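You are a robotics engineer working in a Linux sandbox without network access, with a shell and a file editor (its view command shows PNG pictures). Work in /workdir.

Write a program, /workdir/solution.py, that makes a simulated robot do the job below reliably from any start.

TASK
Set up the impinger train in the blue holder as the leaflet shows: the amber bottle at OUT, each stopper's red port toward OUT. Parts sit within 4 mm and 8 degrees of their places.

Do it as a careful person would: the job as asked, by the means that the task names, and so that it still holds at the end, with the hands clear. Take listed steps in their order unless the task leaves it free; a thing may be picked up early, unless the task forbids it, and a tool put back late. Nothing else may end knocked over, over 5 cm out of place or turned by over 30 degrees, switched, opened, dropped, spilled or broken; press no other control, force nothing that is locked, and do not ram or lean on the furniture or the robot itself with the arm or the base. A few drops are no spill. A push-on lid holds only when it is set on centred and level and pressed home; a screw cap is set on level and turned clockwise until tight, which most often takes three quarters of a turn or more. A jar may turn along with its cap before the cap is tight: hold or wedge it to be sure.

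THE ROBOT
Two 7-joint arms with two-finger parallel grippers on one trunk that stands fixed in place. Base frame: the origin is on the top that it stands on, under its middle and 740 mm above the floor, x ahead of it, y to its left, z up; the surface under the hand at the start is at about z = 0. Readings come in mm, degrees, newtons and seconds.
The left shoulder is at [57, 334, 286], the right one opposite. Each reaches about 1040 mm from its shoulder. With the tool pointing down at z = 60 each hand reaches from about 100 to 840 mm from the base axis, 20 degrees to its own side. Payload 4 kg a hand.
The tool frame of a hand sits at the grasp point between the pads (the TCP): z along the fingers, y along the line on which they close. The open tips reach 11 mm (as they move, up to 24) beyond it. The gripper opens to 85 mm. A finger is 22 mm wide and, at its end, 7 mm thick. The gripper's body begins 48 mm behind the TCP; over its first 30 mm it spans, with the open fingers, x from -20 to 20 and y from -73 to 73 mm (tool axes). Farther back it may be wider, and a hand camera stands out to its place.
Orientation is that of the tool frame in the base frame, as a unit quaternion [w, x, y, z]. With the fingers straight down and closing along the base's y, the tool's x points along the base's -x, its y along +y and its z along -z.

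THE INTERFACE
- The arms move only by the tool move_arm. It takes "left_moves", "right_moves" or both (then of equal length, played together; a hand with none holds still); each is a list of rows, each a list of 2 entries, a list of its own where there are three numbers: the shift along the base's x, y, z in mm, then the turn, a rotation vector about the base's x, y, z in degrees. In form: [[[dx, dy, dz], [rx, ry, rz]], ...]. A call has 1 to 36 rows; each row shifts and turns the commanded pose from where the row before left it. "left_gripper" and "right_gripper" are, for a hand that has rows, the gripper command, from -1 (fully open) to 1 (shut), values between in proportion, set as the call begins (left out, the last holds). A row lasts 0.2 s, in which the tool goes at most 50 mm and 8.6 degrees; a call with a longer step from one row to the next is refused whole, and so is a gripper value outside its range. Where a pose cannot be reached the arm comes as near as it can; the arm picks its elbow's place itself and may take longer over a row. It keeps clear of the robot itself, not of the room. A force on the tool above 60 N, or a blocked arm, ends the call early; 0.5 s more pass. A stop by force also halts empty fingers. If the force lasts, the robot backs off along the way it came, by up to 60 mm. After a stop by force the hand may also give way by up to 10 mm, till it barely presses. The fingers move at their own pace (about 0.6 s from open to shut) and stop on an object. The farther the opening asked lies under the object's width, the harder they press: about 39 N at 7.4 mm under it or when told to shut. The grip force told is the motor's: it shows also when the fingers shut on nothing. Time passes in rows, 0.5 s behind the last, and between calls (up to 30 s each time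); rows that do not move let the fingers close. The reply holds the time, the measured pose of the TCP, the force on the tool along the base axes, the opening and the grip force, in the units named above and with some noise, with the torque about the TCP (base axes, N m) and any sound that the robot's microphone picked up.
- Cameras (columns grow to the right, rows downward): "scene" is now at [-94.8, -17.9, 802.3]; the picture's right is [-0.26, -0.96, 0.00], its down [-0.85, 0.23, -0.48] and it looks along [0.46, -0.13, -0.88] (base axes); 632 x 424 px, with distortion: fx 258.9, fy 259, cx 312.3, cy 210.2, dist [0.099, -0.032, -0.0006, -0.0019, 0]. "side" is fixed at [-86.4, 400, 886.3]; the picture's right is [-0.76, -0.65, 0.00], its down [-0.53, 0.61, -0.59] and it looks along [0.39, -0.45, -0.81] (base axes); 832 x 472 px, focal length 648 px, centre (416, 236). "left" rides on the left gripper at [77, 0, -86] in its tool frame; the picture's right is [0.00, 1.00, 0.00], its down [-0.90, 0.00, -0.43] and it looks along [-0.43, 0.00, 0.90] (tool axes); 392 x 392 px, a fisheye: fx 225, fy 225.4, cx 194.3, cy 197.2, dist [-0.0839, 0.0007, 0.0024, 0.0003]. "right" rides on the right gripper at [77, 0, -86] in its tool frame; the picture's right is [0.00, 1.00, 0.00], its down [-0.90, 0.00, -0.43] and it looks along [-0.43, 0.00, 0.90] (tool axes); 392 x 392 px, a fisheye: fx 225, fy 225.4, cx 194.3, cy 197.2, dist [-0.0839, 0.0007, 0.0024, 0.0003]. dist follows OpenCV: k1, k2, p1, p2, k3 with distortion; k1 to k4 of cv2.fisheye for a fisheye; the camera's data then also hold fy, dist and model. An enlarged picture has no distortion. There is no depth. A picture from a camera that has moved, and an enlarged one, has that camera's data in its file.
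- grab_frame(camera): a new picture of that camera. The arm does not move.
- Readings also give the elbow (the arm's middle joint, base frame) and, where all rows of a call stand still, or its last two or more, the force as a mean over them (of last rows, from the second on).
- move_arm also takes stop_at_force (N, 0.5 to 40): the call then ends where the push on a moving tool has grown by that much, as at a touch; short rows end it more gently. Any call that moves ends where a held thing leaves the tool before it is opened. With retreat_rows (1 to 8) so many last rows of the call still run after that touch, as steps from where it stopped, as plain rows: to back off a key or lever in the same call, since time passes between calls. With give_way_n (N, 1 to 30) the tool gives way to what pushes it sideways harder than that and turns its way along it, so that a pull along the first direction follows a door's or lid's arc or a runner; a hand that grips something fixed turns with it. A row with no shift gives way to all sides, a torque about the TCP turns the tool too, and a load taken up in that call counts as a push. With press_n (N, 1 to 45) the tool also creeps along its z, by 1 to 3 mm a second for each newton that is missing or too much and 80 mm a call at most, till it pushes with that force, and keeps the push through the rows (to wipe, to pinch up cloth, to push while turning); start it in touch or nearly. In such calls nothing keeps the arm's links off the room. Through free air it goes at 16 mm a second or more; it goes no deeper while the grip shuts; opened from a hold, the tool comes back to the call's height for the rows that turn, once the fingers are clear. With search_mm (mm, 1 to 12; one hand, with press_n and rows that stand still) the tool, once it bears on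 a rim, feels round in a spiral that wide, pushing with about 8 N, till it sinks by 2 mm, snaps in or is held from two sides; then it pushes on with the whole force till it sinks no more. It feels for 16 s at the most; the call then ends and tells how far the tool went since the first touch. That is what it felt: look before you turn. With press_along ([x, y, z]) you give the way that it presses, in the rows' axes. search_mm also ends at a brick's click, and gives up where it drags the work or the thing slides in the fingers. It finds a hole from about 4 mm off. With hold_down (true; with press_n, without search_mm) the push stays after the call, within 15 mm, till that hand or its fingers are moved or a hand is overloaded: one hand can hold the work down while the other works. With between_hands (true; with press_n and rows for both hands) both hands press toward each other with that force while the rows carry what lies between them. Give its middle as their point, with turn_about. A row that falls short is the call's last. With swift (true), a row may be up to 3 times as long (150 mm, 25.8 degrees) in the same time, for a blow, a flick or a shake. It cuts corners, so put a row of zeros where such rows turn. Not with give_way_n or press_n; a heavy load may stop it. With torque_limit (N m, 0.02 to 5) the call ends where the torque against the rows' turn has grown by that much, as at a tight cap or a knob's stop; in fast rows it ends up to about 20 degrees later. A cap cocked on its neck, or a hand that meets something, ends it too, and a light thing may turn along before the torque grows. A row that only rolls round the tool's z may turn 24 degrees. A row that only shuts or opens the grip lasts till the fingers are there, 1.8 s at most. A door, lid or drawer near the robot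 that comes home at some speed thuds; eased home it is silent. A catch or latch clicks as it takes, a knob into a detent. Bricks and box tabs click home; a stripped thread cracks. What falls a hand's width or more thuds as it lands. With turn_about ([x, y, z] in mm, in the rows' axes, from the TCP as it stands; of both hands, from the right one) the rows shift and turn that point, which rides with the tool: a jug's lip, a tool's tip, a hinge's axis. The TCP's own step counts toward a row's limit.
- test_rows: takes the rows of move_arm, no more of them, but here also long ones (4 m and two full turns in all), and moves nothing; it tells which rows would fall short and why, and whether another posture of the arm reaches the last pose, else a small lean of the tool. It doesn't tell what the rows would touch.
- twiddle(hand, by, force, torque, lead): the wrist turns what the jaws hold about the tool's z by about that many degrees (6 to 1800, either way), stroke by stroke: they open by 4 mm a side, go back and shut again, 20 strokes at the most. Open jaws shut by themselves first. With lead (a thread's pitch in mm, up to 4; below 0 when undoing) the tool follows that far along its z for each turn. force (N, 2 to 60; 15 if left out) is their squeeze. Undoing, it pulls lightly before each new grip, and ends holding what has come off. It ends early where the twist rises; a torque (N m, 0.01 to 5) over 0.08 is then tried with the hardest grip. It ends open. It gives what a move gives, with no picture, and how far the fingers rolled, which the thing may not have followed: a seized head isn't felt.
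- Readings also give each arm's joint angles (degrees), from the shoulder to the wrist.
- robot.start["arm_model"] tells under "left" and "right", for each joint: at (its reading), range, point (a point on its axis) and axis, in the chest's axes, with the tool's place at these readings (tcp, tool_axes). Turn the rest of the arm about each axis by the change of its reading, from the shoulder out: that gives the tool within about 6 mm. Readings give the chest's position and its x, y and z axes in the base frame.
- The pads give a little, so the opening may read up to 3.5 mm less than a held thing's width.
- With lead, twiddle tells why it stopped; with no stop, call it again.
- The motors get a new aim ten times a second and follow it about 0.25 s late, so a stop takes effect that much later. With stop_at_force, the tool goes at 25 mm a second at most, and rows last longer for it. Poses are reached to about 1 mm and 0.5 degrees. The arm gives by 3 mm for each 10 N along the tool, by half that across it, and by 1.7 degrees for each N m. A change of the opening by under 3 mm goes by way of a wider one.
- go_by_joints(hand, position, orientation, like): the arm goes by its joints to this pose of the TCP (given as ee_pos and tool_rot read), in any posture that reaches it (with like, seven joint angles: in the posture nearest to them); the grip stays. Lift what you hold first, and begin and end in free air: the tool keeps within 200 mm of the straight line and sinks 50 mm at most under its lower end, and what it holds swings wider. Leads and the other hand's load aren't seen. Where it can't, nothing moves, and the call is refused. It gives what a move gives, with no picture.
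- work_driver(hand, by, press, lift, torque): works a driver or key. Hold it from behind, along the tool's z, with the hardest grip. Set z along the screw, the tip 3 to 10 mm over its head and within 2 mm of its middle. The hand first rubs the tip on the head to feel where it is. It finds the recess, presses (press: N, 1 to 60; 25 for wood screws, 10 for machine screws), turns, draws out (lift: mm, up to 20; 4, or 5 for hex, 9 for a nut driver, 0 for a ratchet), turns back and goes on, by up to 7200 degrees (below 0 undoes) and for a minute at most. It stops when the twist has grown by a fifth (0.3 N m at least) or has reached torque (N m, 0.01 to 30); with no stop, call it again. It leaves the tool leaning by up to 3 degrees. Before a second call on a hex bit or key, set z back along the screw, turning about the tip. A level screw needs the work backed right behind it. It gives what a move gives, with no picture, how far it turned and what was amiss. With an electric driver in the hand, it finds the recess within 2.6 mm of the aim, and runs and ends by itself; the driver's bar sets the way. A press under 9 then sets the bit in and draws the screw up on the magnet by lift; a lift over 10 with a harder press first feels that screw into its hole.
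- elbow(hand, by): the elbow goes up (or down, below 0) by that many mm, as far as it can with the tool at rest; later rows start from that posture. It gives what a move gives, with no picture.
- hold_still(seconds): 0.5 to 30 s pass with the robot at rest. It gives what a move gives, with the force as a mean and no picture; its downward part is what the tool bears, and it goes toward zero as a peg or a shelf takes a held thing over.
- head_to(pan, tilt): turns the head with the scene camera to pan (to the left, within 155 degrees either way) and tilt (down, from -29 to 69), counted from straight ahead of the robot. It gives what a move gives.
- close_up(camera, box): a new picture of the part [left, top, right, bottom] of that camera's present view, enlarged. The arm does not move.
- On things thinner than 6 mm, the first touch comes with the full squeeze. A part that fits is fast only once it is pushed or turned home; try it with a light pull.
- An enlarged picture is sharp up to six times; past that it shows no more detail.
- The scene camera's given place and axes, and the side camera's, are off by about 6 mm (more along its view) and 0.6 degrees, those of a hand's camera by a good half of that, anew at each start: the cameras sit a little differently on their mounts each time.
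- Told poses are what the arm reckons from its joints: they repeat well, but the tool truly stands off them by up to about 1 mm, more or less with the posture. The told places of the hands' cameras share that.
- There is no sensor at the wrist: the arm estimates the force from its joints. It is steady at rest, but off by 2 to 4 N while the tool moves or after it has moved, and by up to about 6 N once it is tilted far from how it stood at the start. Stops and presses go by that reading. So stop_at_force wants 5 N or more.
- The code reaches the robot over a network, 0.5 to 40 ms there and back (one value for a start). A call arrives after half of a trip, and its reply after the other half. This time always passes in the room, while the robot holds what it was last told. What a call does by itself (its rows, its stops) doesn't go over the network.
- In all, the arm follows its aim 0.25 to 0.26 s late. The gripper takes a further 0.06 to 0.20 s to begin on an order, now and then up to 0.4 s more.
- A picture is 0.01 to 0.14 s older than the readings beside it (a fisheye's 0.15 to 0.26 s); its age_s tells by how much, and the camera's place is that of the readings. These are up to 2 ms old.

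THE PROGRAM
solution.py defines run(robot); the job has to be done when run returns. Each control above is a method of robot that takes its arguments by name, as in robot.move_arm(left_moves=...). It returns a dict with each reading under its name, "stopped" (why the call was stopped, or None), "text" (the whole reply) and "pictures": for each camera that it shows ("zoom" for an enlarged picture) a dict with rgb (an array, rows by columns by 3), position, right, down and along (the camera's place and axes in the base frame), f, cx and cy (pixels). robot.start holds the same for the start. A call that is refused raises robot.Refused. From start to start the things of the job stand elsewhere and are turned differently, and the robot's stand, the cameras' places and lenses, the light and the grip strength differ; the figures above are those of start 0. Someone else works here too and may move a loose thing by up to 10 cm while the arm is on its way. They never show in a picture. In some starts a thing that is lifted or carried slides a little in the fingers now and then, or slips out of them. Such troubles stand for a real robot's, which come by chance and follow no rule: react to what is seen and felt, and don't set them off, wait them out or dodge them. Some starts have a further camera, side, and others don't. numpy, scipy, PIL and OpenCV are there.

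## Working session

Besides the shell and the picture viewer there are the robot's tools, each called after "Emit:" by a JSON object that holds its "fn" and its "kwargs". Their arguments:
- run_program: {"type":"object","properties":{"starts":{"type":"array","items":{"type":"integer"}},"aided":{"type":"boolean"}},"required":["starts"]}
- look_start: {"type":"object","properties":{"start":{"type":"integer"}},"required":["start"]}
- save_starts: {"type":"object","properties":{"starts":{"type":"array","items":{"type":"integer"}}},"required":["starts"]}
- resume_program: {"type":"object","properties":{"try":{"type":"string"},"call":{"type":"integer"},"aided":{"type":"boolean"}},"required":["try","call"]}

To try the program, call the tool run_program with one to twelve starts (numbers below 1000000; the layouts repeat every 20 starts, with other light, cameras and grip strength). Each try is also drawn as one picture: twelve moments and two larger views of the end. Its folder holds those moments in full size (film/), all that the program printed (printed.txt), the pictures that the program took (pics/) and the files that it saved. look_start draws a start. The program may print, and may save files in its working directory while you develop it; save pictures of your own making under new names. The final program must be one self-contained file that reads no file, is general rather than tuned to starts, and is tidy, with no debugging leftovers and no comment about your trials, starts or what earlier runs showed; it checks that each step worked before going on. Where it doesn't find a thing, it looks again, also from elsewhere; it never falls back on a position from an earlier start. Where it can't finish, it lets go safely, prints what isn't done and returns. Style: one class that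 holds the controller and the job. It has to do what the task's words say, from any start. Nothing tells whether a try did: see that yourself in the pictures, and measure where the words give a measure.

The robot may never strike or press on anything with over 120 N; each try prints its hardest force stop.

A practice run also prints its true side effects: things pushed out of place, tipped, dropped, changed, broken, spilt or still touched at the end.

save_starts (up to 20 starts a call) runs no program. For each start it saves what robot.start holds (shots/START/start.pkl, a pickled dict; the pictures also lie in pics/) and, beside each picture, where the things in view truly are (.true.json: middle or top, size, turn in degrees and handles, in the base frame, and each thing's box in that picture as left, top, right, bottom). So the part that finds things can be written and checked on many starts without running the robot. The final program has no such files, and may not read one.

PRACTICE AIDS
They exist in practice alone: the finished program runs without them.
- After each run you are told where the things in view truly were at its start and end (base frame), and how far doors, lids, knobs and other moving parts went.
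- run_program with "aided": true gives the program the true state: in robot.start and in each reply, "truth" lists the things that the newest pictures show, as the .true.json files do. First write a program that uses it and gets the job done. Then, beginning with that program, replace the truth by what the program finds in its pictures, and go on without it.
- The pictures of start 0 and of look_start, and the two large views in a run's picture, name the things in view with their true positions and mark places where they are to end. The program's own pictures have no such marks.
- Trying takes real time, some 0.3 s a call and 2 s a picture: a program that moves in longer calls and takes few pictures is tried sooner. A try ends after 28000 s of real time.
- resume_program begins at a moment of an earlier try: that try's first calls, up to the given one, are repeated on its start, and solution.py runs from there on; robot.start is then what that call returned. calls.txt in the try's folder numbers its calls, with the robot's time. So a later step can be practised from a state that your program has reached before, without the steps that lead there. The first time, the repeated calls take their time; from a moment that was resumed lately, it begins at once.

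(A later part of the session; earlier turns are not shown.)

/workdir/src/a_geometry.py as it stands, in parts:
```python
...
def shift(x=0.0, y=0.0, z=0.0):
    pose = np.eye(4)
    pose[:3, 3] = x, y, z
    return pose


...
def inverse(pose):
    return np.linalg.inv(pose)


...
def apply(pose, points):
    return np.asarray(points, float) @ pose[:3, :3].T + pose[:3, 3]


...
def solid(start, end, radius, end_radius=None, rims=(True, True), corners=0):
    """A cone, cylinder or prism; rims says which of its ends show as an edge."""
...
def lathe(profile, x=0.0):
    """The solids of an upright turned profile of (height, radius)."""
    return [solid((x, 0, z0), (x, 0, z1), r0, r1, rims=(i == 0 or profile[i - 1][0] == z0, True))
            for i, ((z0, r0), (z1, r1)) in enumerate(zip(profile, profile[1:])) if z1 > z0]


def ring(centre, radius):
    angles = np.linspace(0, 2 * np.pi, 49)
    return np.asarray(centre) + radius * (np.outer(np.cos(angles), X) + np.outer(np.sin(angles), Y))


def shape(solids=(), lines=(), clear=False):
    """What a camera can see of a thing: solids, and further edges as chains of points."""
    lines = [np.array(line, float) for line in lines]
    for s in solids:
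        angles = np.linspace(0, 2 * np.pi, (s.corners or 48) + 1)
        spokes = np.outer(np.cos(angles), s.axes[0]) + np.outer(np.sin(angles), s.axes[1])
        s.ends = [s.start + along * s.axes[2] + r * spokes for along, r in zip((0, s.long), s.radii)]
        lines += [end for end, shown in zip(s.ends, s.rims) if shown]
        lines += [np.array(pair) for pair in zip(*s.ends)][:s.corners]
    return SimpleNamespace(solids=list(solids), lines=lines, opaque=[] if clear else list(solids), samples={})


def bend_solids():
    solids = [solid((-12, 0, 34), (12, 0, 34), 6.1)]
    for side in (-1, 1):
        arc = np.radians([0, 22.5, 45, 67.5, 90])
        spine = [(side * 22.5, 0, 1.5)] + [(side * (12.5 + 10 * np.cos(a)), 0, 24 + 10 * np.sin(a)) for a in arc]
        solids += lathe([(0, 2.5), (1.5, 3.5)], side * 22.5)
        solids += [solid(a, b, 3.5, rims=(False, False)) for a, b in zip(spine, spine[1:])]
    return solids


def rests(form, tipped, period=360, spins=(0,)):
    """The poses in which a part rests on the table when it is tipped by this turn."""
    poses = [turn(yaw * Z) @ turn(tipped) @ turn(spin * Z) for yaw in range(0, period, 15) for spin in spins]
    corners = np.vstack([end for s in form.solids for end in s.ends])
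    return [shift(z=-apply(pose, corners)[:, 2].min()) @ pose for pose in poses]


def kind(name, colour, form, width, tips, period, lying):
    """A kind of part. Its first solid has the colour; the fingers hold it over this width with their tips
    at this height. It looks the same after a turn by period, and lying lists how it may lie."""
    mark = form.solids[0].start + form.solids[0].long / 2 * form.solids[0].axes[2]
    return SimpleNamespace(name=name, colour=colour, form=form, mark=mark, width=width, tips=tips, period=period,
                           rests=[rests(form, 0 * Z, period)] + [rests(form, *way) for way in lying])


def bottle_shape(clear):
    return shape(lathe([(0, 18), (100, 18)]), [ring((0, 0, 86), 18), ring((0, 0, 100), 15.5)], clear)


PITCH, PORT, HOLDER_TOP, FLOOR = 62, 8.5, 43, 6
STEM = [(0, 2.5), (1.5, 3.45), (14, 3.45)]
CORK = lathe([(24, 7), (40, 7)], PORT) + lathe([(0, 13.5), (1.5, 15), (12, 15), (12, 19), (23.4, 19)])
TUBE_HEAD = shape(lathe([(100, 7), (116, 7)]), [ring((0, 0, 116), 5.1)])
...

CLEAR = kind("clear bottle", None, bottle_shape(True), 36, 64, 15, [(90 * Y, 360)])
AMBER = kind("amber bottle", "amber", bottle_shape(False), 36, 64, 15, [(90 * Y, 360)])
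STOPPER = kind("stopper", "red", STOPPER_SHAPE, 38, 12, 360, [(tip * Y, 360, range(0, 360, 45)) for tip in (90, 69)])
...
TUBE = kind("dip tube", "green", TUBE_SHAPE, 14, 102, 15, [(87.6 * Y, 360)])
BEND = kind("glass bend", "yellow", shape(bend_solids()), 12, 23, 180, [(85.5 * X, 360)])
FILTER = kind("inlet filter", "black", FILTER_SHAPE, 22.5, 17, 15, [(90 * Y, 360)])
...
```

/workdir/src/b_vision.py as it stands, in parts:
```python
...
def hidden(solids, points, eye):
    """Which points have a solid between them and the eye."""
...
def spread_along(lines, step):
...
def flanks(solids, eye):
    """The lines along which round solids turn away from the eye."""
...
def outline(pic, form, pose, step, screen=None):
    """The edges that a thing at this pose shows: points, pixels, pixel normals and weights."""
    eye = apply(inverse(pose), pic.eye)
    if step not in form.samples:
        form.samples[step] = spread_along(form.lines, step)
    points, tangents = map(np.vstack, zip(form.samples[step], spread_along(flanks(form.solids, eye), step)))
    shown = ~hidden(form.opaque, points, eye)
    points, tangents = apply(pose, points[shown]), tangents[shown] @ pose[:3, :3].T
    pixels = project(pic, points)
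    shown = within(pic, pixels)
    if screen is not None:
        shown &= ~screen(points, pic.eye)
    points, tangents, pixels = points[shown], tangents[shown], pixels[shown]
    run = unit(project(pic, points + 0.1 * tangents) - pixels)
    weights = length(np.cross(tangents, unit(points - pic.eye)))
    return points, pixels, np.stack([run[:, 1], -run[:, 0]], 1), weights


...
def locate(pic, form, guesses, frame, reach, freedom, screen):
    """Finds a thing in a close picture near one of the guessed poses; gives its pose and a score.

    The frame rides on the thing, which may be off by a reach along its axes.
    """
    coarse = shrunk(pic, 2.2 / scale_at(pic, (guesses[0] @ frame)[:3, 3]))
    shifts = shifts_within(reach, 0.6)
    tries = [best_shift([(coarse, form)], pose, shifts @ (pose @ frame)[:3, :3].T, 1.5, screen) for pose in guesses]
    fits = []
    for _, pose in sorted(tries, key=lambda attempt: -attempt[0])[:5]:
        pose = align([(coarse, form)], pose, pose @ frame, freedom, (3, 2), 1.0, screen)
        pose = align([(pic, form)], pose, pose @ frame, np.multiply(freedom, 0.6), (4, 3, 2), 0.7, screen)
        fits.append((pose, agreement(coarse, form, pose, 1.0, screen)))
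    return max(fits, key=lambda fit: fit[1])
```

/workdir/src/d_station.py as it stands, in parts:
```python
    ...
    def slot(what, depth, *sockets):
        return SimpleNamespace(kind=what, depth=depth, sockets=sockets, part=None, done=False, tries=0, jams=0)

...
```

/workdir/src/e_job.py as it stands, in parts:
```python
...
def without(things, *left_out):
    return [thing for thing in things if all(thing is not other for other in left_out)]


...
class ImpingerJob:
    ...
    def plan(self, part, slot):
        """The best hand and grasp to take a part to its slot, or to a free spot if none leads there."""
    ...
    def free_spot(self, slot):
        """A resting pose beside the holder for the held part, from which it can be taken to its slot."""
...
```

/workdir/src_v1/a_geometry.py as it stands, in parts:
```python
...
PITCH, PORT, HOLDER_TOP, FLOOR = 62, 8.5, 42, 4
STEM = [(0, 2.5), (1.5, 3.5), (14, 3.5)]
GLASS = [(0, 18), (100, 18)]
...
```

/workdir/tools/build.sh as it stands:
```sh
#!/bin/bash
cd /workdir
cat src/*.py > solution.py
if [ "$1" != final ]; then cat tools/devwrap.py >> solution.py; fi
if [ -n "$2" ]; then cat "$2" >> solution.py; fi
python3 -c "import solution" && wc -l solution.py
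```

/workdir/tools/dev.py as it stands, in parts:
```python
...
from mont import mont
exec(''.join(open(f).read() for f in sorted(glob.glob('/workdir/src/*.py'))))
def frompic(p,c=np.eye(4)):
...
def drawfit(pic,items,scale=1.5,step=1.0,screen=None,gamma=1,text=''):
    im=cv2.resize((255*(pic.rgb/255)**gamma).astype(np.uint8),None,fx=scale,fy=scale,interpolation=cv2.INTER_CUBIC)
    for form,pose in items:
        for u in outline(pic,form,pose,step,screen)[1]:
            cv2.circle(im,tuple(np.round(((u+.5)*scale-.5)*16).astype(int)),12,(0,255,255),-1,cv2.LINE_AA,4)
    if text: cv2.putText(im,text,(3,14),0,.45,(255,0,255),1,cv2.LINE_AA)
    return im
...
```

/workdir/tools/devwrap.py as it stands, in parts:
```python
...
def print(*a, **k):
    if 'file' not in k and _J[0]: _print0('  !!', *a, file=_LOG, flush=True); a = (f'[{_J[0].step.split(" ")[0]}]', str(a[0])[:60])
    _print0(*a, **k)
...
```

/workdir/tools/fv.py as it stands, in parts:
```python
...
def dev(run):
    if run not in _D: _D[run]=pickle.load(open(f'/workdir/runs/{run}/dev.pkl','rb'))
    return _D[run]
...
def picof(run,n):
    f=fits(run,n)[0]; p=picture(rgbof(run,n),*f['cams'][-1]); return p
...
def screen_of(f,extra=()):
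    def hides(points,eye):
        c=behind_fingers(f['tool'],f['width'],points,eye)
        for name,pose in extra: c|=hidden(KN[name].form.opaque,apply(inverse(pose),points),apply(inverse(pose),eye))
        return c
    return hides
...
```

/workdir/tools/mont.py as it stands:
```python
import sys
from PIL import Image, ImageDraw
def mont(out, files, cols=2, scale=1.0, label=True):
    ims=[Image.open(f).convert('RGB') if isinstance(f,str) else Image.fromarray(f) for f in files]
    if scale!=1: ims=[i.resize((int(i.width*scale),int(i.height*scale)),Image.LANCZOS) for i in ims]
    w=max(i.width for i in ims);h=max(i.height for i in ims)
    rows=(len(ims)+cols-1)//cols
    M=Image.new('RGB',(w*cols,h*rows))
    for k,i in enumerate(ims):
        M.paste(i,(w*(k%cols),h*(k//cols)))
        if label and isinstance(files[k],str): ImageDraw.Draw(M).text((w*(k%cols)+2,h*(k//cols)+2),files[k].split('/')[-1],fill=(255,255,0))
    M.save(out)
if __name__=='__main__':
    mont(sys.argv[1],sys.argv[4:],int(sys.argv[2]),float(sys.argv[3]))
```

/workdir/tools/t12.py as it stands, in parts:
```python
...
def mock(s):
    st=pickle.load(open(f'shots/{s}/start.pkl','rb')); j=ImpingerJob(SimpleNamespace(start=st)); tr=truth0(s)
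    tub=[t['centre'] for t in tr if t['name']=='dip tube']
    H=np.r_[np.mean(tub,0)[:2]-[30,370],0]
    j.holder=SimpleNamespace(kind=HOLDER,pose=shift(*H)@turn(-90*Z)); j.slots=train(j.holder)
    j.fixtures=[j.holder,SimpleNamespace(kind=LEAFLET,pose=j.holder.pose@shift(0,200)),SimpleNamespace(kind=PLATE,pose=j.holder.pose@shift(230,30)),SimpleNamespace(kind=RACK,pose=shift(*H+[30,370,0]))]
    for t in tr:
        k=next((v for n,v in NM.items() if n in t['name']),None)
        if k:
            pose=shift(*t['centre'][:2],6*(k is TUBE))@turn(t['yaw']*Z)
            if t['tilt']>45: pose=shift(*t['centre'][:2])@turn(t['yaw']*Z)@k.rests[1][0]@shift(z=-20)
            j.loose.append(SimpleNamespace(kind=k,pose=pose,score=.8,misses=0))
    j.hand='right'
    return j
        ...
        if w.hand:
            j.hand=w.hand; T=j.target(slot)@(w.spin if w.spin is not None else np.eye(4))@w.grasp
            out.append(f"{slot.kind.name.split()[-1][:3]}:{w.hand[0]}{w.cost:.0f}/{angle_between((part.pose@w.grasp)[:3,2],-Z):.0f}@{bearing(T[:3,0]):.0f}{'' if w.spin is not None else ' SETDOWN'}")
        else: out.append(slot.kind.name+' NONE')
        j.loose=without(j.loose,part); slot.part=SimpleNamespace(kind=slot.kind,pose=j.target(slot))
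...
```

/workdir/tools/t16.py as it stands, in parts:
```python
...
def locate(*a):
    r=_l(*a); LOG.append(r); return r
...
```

View /workdir/tmp/a.png

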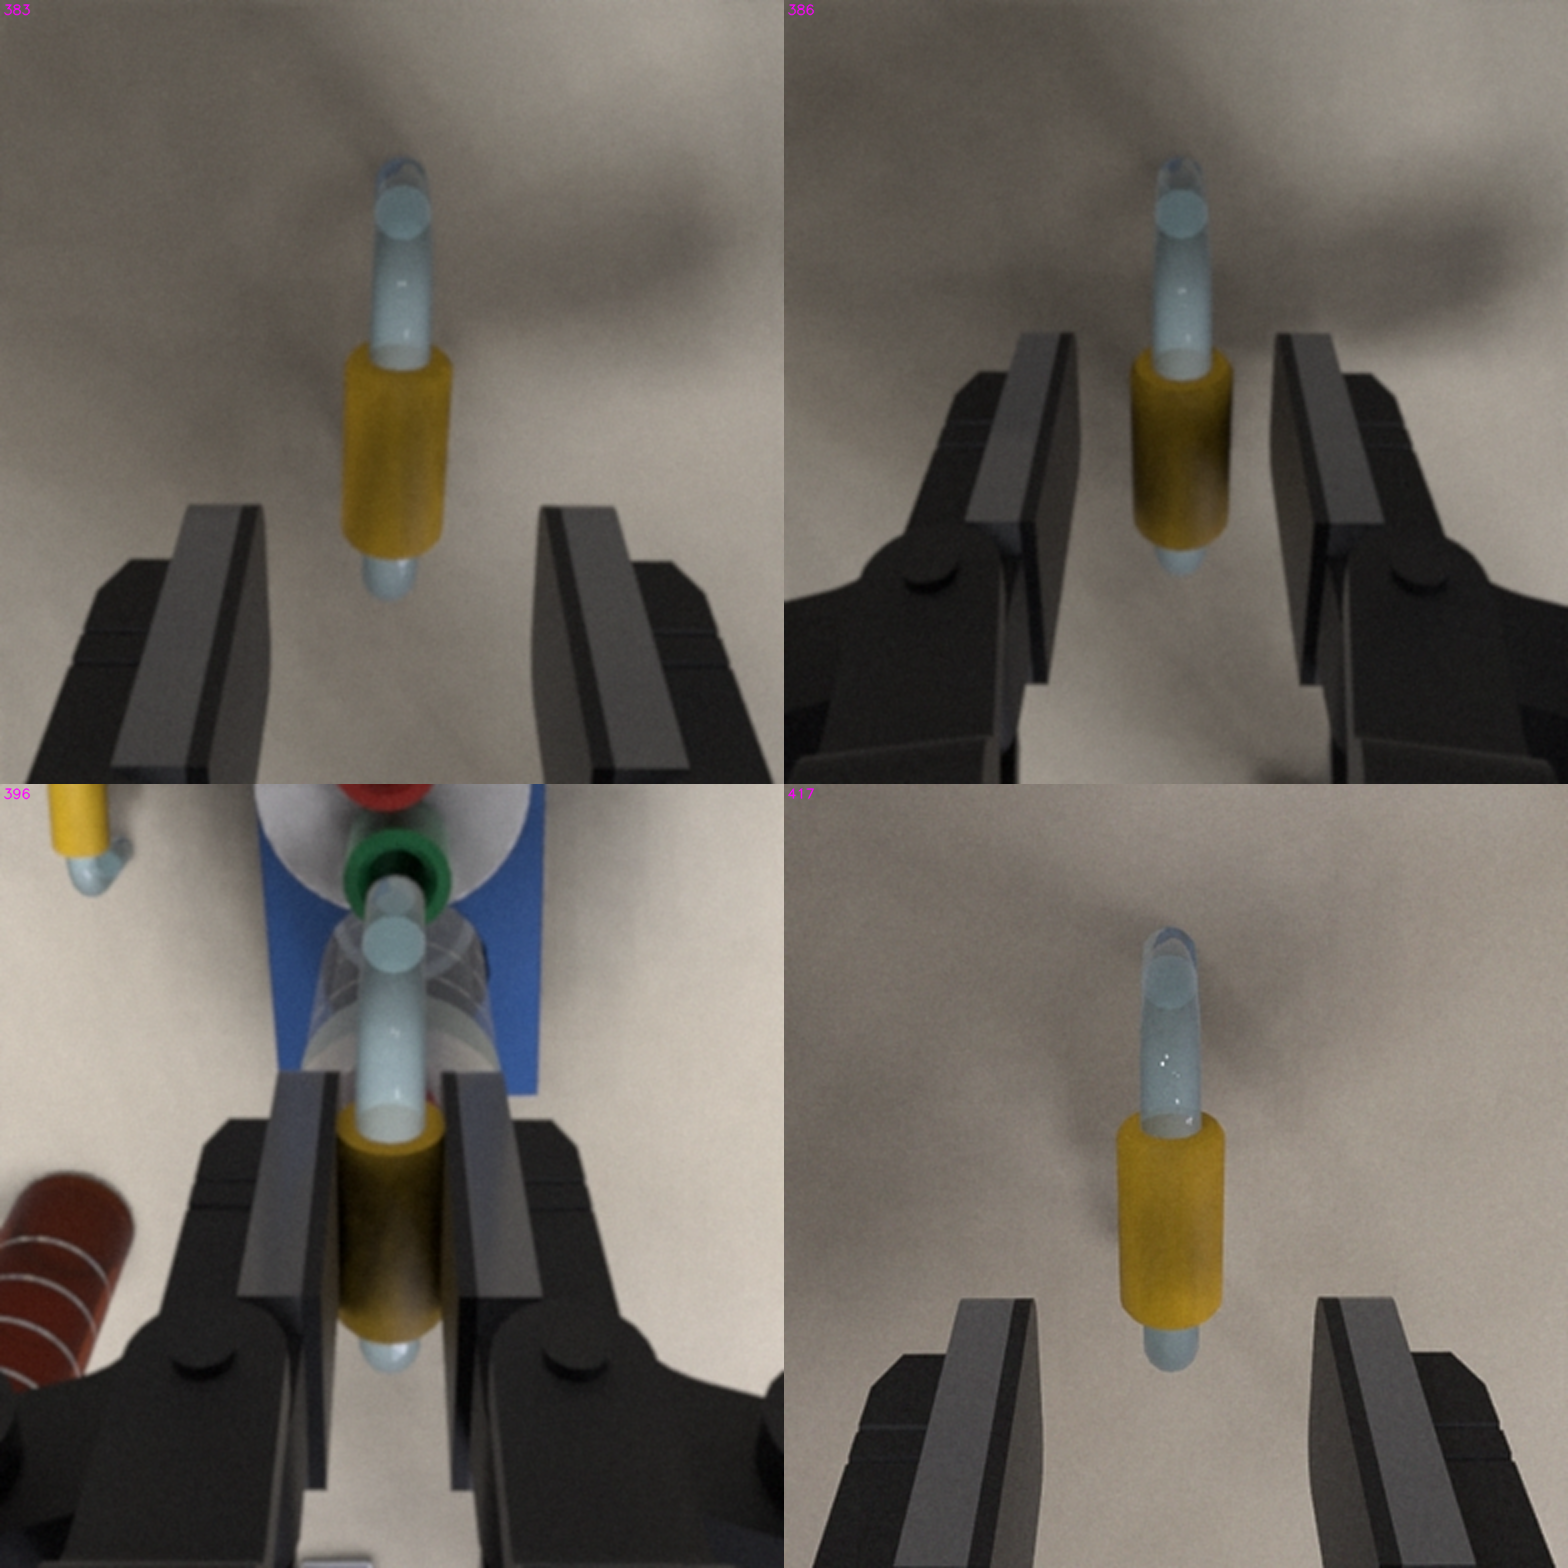

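```bash
cd /workdir && cat > tools/t17.py <<'E'
exec(open('tools/t16.py').read().split("ims=[]")[0])
def variant(disc,top,r=3.5,rim=2):
    S=[solid((-12,0,34),(12,0,34),6.1)]; O=S[:]
    for side in (-1,1):
        arc=np.radians([0,22.5,45,67.5,90]); R=top
        spine=[(side*22.5,0,disc)]+[(side*(22.5-R+R*np.cos(a)),0,34-R+R*np.sin(a)) for a in arc]
        leg=[solid((side*22.5,0,0),(side*22.5,0,1.5),2.5,r,rims=(rim in (0,2),rim in (1,2))),solid((side*22.5,0,1.5),(side*22.5,0,disc),r,rims=(False,True))]
        S+=leg+[solid(a,b,r,rims=(False,False)) for a,b in zip(spine,spine[1:])]; O+=leg
    f=shape(S); f.opaque=O
    return f
cases=[]
for run in ('007_start0','007_start6'):
    for f in dev(run)['fits']:
        if f['name']=='glass bend' and 'try 1' in f['step'] and f['score']>.5 and abs(np.linalg.det(f['pose'][:3,:3])-1)<.01: cases.append((run,f))
cases=[c for c in cases if c[1]['n'][-1] in (363,365,373,375,394,396,489,491) or not c[1]['held']][:14]
P=[picof(r,f['n'][-1]) for r,f in cases]
def test(*v):
    form=variant(*v); out=[]
    for p,(r,f) in zip(P,cases):
        out.append(locate(p,form,[f['pose']],shift(z=34),(.6,.6,0),[1,1,1,1,1,1],screen_of(f))[1])
    print(v,np.round(out,2),np.mean(out).round(3))
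for v in [(12,10),(13,10),(14,10),(15,10),(16,10),(14,12),(14,8),(14,10,3.4),(14,10,3.5,1),(14,10,3.5,0)]: test(*v)
form=variant(14,10)
ims=[drawfit(P[i],[(form,locate(P[i],form,[cases[i][1]['pose']],shift(z=34),(.6,.6,0),[1,1,1,1,1,1],screen_of(cases[i][1]))[0])],1.25,1,screen_of(cases[i][1])) for i in (0,1,3,5)]
mont('tmp/a.png',ims,4)
E
python3 tools/t17.py
```

```text
(12, 10) [0.59 0.6  0.52 0.53 0.6  0.65 0.64 0.66 0.66 0.6  0.56 0.59 0.64 0.51] 0.595
(13, 10) [0.61 0.67 0.55 0.59 0.59 0.66 0.65 0.66 0.68 0.63 0.58 0.63 0.65 0.57] 0.623
(14, 10) [0.64 0.68 0.6  0.61 0.59 0.67 0.67 0.68 0.7  0.66 0.61 0.64 0.66 0.58] 0.641
(15, 10) [0.65 0.68 0.6  0.61 0.59 0.67 0.67 0.69 0.69 0.66 0.58 0.64 0.64 0.58] 0.64
(16, 10) [0.66 0.67 0.59 0.57 0.59 0.67 0.66 0.68 0.69 0.61 0.53 0.63 0.62 0.58] 0.624
(14, 12) [0.64 0.69 0.61 0.62 0.6  0.66 0.68 0.67 0.71 0.66 0.62 0.64 0.65 0.58] 0.645
(14, 8) [0.64 0.66 0.6  0.6  0.58 0.67 0.67 0.68 0.69 0.65 0.6  0.63 0.64 0.58] 0.635
(14, 10, 3.4) [0.64 0.68 0.57 0.61 0.59 0.66 0.67 0.68 0.68 0.64 0.6  0.62 0.66 0.56] 0.632
(14, 10, 3.5, 1) [0.64 0.68 0.6  0.61 0.59 0.67 0.67 0.68 0.7  0.66 0.61 0.64 0.66 0.58] 0.642
(14, 10, 3.5, 0) [0.64 0.68 0.57 0.59 0.63 0.66 0.66 0.68 0.69 0.63 0.58 0.65 0.68 0.56] 0.636
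```

View /workdir/tmp/a.png

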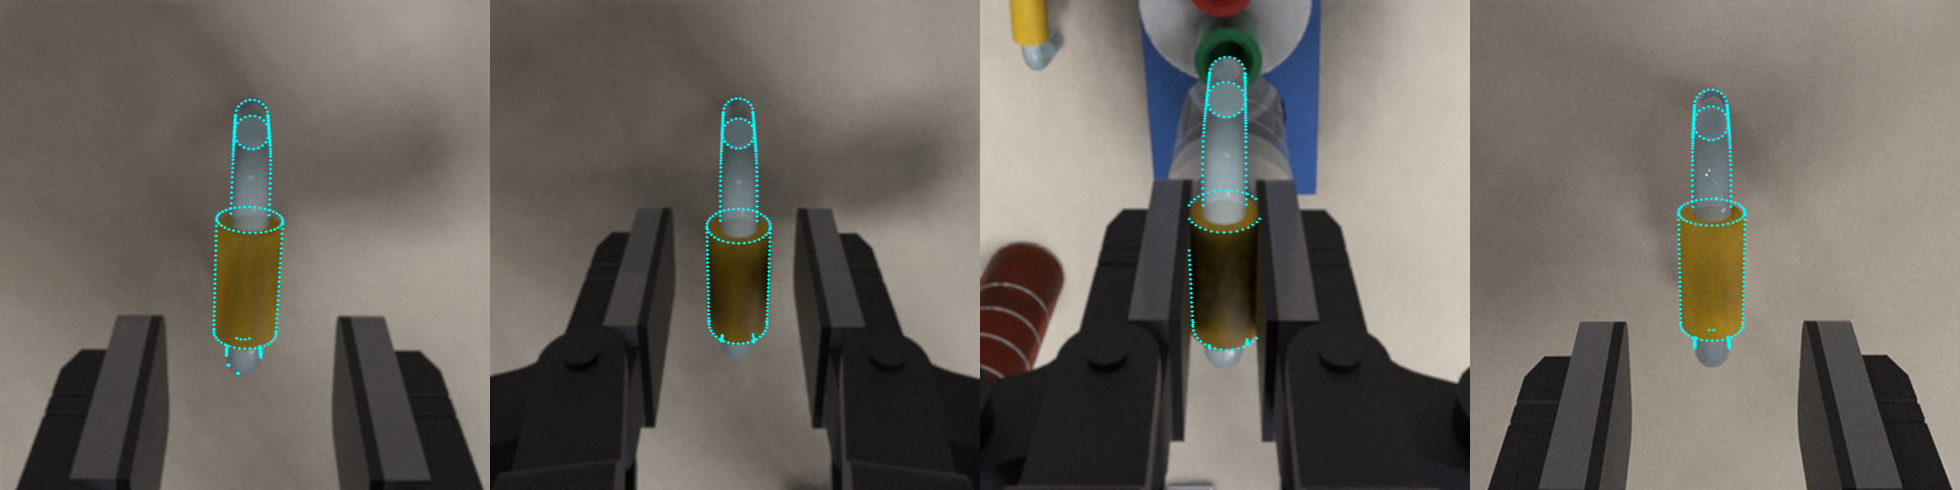

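```bash
cd /workdir && python3 - <<'E'
def sub(path, old, new, count=1):
    s=open(path).read(); assert old in s, (path, old); open(path,'w').write(s.replace(old,new,count))
A='src/a_geometry.py'
sub(A,'''def shape(solids=(), lines=(), clear=False):
    """What a camera can see of a thing: solids, and further edges as chains of points."""
    lines = [np.array(line, float) for line in lines]
    for s in solids:''','''def shape(opaque=(), lines=(), glass=()):
    """What a camera can see of a thing: solids that hide what is behind them or not, and chains of edge points."""
    solids, lines = [*opaque, *glass], [np.array(line, float) for line in lines]
    for s in solids:''')
sub(A,'solids=list(solids), lines=lines, opaque=[] if clear else list(solids), samples={})','solids=solids, lines=lines, opaque=list(opaque), samples={})')
s=open(A).read()
i=s.index('def bend_solids'); k=s.index('def rests(')
s=s[:i]+'''def bend_shape():
    opaque, glass = [solid((-12, 0, 34), (12, 0, 34), 6.1)], []
    for side in (-1, 1):
        arc = np.radians([0, 22.5, 45, 67.5, 90])
        spine = [(side * 22.5, 0, 14)] + [(side * (11.5 + 11 * np.cos(a)), 0, 23 + 11 * np.sin(a)) for a in arc]
        opaque += lathe(STEM, side * 22.5)
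        glass += [solid(a, b, 3.5, rims=(False, False)) for a, b in zip(spine, spine[1:])]
    return shape(opaque, glass=glass)


'''+s[k:]
s=s.replace('''def bottle_shape(clear):
    return shape(lathe([(0, 18), (100, 18)]), [ring((0, 0, 86), 18), ring((0, 0, 100), 15.5)], clear)


''','')
s=s.replace('''CORK = lathe(''','''BOTTLE, BOTTLE_RINGS = lathe([(0, 18), (100, 18)]), [ring((0, 0, 86), 18), ring((0, 0, 100), 15.5)]
CORK = lathe(''',1)
s=s.replace('bottle_shape(True)','shape([], BOTTLE_RINGS, BOTTLE)').replace('bottle_shape(False)','shape(BOTTLE, BOTTLE_RINGS)').replace('shape(bend_solids())','bend_shape()')
s=s.replace('(1.5, 3.45), (14, 3.45)','(1.5, 3.5), (14, 3.5)')
open(A,'w').write(s)
E
python3 tools/t16.py | grep -E "bend|SLID"; grep -n "is what.form.solids\[0\]" src/*.py; sed -n 1,30p tools/t4.py
```

```text
0 146 amber bottle [0.36, 0.69] [ -0.8   1.1 -19.5] [-0.1  0.7 -0. ] SLID 0.6s
0 148 amber bottle [0.39, 0.79] [ -0.6   0.8 -17.2] [3.5 1.6 0. ] SLID 0.6s
0 394 glass bend [0.6, 0.61] [ 1.7 -0.2 -2.1] [ 0.9  0.5 -0. ]  1.3s
0 427 glass bend [0.4, 0.57] [ 1.7 -0.8 -0.8] [-9.1 -0.5 -0.1] SLID 1.5s
0 429 glass bend [0.36, 0.54] [ 1.8 -1.  -0.4] [-8.9 -0.3 -0.2] SLID 1.4s
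6 489 glass bend [0.58, 0.46] [ 0.9  2.1 -0.7] [-0.9 -0.1 -1. ]  1.3s
6 491 glass bend [0.59, 0.41] [ 0.9  1.9 -0.7] [-0.9 -0.1 -1.2]  1.4s
src/c_find.py:15:        if s is what.form.solids[0]:
exec(open('tools/dev.py').read())
C,g=pickle.load(open('tmp/C2.pkl','rb')); cm=lambda s,h:placed(turn(C[(s,h)][3:]),C[(s,h)][:3])
NM={'clear bottle':'clear','amber bottle':'amber','stopper':'stopper','dip tube':'dip','glass bend':'bend','inlet filter':'filter','hose barb':'barb'}
ims=[]
for s in map(int,sys.argv[1:]):
    T=pickle.load(open(f'runs/006_start{s}/tags.pkl','rb')); tr=truth0(s)
    for t in T:
        for q in t[3].get('truth',[]):
            if not any(length(np.subtract(q['centre'],u['centre']))<5 for u in tr): tr.append(q)
    H=np.mean([t['centre'] for t in tr if t['name']=='dip tube'],0)[:2]-[30,370]
    def allowed(p,eye): return -30<p[0]<720 and -640<p[1]-H[1]<450 and not(p[0]>H[0]+190 and abs(p[1]-H[1])<230) and not(abs(p[0]-H[0])<28 and abs(p[1]-H[1])<125)
    got={i:[] for i in range(len(tr))}; fp=[]; t0=time.time(); n=0
    for t in T:
        if t[0]=='survey':
            pic=frompic(t[2],cm(s,t[1])); P=detect(pic,allowed); n+=1
            for p in P:
                c=apply(p.pose,[0,0,{'clear':50,'amber':50,'dip':58}.get(NM[p.kind.name],20)])
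                m=[i for i,u in enumerate(tr) if NM[p.kind.name] in u['name'] and length(c-u['centre'])<9]
                if m: got[m[0]].append(round(p.score*100))
                else: fp.append(f"{NM[p.kind.name]}{'' if p.pose[2,2]>.9 else '_L'}({c[0]:.0f},{c[1]:.0f}):{p.score*100:.0f}")
            ims.append(drawfit(pic,[(p.kind.form,p.pose) for p in P],1,2.5))
    print(s,round((time.time()-t0)/n,1),'s/pic',' '.join(f"{tr[i]['name'].replace('impinger ','')[:5]}{v}" for i,v in sorted(got.items(),key=lambda a:tr[a[0]]['name']))); print('    other:',' '.join(sorted(fp)))
mont('tmp/a.png',ims[:15],5)
```

```bash
cd /workdir && sed -i "s/w.spin if w.spin is not None else np.eye(4))/sp)/; s/{'' if w.spin is not None else ' SETDOWN'}/{'' if np.isfinite(c) else ' SETDOWN'}/; s/j.hand=w.hand; T=/j.hand=w.hand; c,sp=j.way_in(w.hand,slot,w.grasp,w.width,j.obstacles([part])); T=/; s/SimpleNamespace(start=st)/SimpleNamespace(start=st,Refused=KeyError)/" tools/t12.py && python3 - <<'E'
s=open('/workdir/tools/t12.py').read()
s=s.replace("""        else: out.append(slot.kind.name+' NONE')""","""            if not np.isfinite(c):
                j.loose=without(j.loose,part); j.held=SimpleNamespace(kind=part.kind,pose=inverse(w.grasp),point=w.point,width=w.width,origin=part.pose); t1=time.time()
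                p=j.free_spot(slot); j.held=None; w=j.plan(SimpleNamespace(kind=part.kind,pose=p,misses=0),slot); out.append(f"[{p[:3,3].round()} up {p[:3,2].round(1)} {w.hand} {w.cost:.0f} {time.time()-t1:.0f}s]")
        else: out.append(slot.kind.name+' NONE')""")
open('/workdir/tools/t12.py','w').write(s)
E
(python3 tools/t12.py 5 19 3 > tmp/o1.txt 2>&1 &) ; python3 tools/t4.py 3 5 2>&1 | cut -c1-600; sleep 5; cat tmp/o1.txt
```

```text
3 3.8 s/pic amber[67, 76, 71] clear[58] clear[50, 58] clear[57, 53, 52] dip t[65, 57] dip t[53, 55] dip t[55, 59] dip t[58, 54] glass[45, 53] glass[43, 39, 50] glass[55, 43] stopp[67, 32, 63] stopp[65, 71, 65] stopp[68, 65, 68] stopp[68, 72] inlet[77, 56]
    other: barb_L(414,-818):43 barb_L(488,-618):45 barb_L(493,-619):52 barb_L(494,-620):41 clear(312,-730):41 clear(329,-383):42 clear(329,-437):42 clear(357,-672):31 clear(436,-210):38 clear(444,-248):38 clear(467,-825):43 filter_L(9,-30):32
5 3.3 s/pic amber[71, 63, 71] clear[59, 47] clear[59] clear[64, 65, 66, 61] dip t[48] dip t[51, 30] dip t[56, 33] dip t[58, 34] glass[45] glass[44, 55] glass[41, 36, 56] stopp[75, 72, 64] stopp[75, 80, 64] stopp[67, 66] stopp[67, 79, 67] inlet[75, 57, 51, 95]
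    other: barb(344,-657):43 barb_L(148,-363):41 barb_L(346,-673):38 bend(351,-650):31 clear(128,-464):39 clear(140,-386):38 clear(314,5):38 clear(327,-332):31 clear(331,-237):44 clear(331,-291):37 clear(354,-46):38 clear(380,27):34 clear(421,-24):37 clear(470,-482):37 filter_L(216,-623):40
5 9s bot:r32/0@-60 bot:r38/0@-60 bot:l51/0@-75 bot:l57/0@-75 sto:l43/0@-60 sto:l44/0@-75 sto:r54/0@-60 sto:r177/37@105 tub:r44/0@-90 tub:r44/0@-90 tub:r44/0@-90 tub:r54/0@-90 ben:r39/0@-90 ben:l129/10@-90 ben:l983/1@-90 SETDOWN [[159.  23.   2.] up [ 0.2 -1.   0.1] left 798 1s] fil:l46/0@-75 ?
19 10s bot:r39/0@-60 bot:l44/0@-60 bot:r55/0@-60 bot:r46/0@-60 sto:r44/0@-60 sto:l46/0@-90 sto:l42/0@-60 sto:l68/10@-105 tub:l35/0@-90 tub:l36/0@-90 tub:l41/0@-90 tub:l54/10@-90 ben:r49/0@-90 ben:r43/0@-90 ben:r633/10@180 SETDOWN [[200. -50.   0.] up [0. 0. 1.] right 39 1s] fil:r177/54@-90 ?
3 6s bot:r50/10@-30 bot:r49/10@-60 bot:r132/30@-75 bot:r27/0@-60 sto:r48/0@-45 sto:r45/0@-60 sto:r36/0@-60 sto:r40/0@-60 tub:r44/0@-90 tub:r43/0@-90 tub:r34/0@-90 tub:r35/0@-90 ben:r33/0@-90 ben:r39/0@-90 ben:r61/12@-90 fil:r38/0@-75 ?
```

```bash
cd /workdir && sed "s#/workdir/src/#/workdir/src_v1/#" tools/dev.py > tools/dev1.py && sed "s#tools/dev.py#tools/dev1.py#" tools/t4.py > tmp/t4old.py && (python3 tmp/t4old.py 3 > tmp/o1.txt 2>&1 &) ; python3 tmp/t4old.py 5 | cut -c1-500; sleep 3; cut -c1-500 tmp/o1.txt
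```

```text
5 3.2 s/pic amber[89, 66, 73] clear[65, 50] clear[64] clear[71, 66, 68, 66] dip t[48] dip t[51, 30] dip t[56, 33] dip t[58, 34] glass[51] glass[51, 61] glass[43, 39, 64] stopp[75, 72, 64] stopp[75, 80, 64] stopp[67, 66] stopp[67, 79, 67] inlet[74, 51, 96]
    other: barb(344,-657):43 barb_L(148,-363):41 barb_L(346,-673):38 bend(351,-651):33 clear(128,-459):35 clear(268,-410):30 clear(315,8):35 clear(326,-181):34 clear(354,-46):31 clear(469,-482):35 clear(504,-103):32 clear(51,-296):30 filter_L(215,-625):51 filter_L(229,-165):48
3 3.1 s/pic amber[74, 84, 83] clear[62] clear[52, 53] clear[64, 57, 56] dip t[65, 57] dip t[53, 55] dip t[55, 59] dip t[58, 54] glass[50, 65] glass[49, 41, 59] glass[61, 48] stopp[67, 32, 63] stopp[65, 71, 65] stopp[68, 65, 68] stopp[68, 72] inlet[76, 57]
    other: barb_L(414,-818):43 barb_L(488,-618):45 barb_L(493,-619):52 barb_L(494,-620):41 clear(-12,3):30 clear(312,-731):38 clear(327,-384):35 clear(328,-439):36 clear(392,-157):33 clear(438,-211):30 clear(442,-254):33 clear(467,-825):43 filter_L(112,-2):32
```

```bash
cd /workdir && python3 - <<'E'
def sub(path, old, new, count=1):
    s=open(path).read(); assert old in s, (path, old); open(path,'w').write(s.replace(old,new,count))
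A='src/a_geometry.py'
sub(A,'''def shape(opaque=(), lines=(), glass=()):
    """What a camera can see of a thing: solids that hide what is behind them or not, and chains of edge points."""
    solids, lines = [*opaque, *glass], [np.array(line, float) for line in lines]
    for s in solids:''','''def shape(solids=(), lines=(), details=(), clear=False):
    """What a camera can see of a thing: solids, and further edges as chains of points.

    The details are edges that show only from close by, but also through all solids except the first.
    """
    lines = [np.array(line, float) for line in lines]
    for s in solids:''')
sub(A,'return SimpleNamespace(solids=solids, lines=lines, opaque=list(opaque), samples={})','return SimpleNamespace(solids=solids, lines=lines, details=details, opaque=() if clear else solids, samples={})')
s=open(A).read()
i=s.index('def bend_shape'); k=s.index('def rests(')
s=s[:i]+'''def bend_shape():
    solids, arc = [solid((-12, 0, 34), (12, 0, 34), 6.1)], np.radians([0, 22.5, 45, 67.5, 90])
    for side in (-1, 1):
        spine = [(side * 22.5, 0, 1.5)] + [(side * (11.5 + 11 * np.cos(a)), 0, 23 + 11 * np.sin(a)) for a in arc]
        solids += lathe(STEM[:2], side * 22.5)
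        solids += [solid(a, b, 3.5, rims=(False, False)) for a, b in zip(spine, spine[1:])]
    return shape(solids, details=[ring((side * 22.5, 0, 14), 3.5) for side in (-1, 1)])


'''+s[k:]
s=s.replace("BOTTLE, BOTTLE_RINGS = lathe([(0, 18), (100, 18)]), [ring((0, 0, 86), 18), ring((0, 0, 100), 15.5)]","BOTTLE, BAND, MOUTH = lathe([(0, 18), (100, 18)]), ring((0, 0, 86), 18), ring((0, 0, 100), 15.5)")
s=s.replace('shape([], BOTTLE_RINGS, BOTTLE)','shape(BOTTLE, [BAND], [MOUTH], clear=True)').replace('shape(BOTTLE, BOTTLE_RINGS)','shape(BOTTLE, [], [BAND, MOUTH])')
open(A,'w').write(s)
B='src/b_vision.py'
sub(B,'''    """The edges that a thing at this pose shows: points, pixels, pixel normals and weights."""
    eye = apply(inverse(pose), pic.eye)
    if step not in form.samples:
        form.samples[step] = spread_along(form.lines, step)
    points, tangents = map(np.vstack, zip(form.samples[step], spread_along(flanks(form.solids, eye), step)))
    shown = ~hidden(form.opaque, points, eye)
''','''    """The edges that a thing at this pose shows, a step apart: points, pixels, pixel normals and weights."""
    eye = apply(inverse(pose), pic.eye)
    if step not in form.samples:
        form.samples[step] = spread_along(form.lines, step), spread_along(form.details if step < 1.5 else [], step)
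    lines, details = form.samples[step]
    points, tangents = map(np.vstack, zip(details, lines, spread_along(flanks(form.solids, eye), step)))
    shown = ~hidden(form.opaque, points, eye)
    shown[:len(details[0])] = ~hidden(form.opaque[:1], details[0], eye)
''')
sub(B,'.T, 1.5, screen) for pose in guesses]','.T, 1.2, screen) for pose in guesses]')
E
(python3 tools/t4.py 3 > tmp/o1.txt 2>&1 &) ; python3 tools/t16.py | grep -E "bend|SLID"; sleep 20;  cut -c1-500 tmp/o1.txt; tools/build.sh; rm -f log.txt
```

```text
0 146 amber bottle [0.36, 0.69] [ -0.8   1.1 -19.5] [-0.1  0.7 -0. ] SLID 0.7s
0 148 amber bottle [0.39, 0.79] [ -0.6   0.8 -17.2] [3.5 1.6 0. ] SLID 0.6s
0 427 glass bend [0.43, 0.59] [ 1.7 -0.8 -0.8] [-9.1 -0.5 -0.1] SLID 1.6s
0 429 glass bend [0.36, 0.57] [ 1.8 -1.  -0.4] [-8.9 -0.4 -0.2] SLID 1.6s
6 489 glass bend [0.6, 0.48] [ 0.8  2.  -0.5] [-0.8 -0.3 -1. ]  1.4s
6 491 glass bend [0.62, 0.41] [ 0.9  1.9 -0.6] [-0.9 -0.1 -1.2]  1.4s
3 3.0 s/pic amber[74, 84, 83] clear[62] clear[51, 53] clear[64, 57, 57] dip t[65, 57] dip t[53, 55] dip t[55, 59] dip t[58, 54] glass[50, 65] glass[49, 42, 58] glass[60, 47] stopp[67, 32, 63] stopp[65, 71, 65] stopp[68, 65, 68] stopp[68, 72] inlet[77, 56]
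    other: barb_L(414,-818):43 barb_L(488,-618):45 barb_L(493,-619):52 barb_L(494,-620):41 clear(-12,3):30 clear(312,-731):38 clear(327,-384):35 clear(328,-439):36 clear(392,-157):33 clear(438,-209):32 clear(442,-254):32 clear(467,-825):43 filter_L(9,-30):32
1544 solution.py
```

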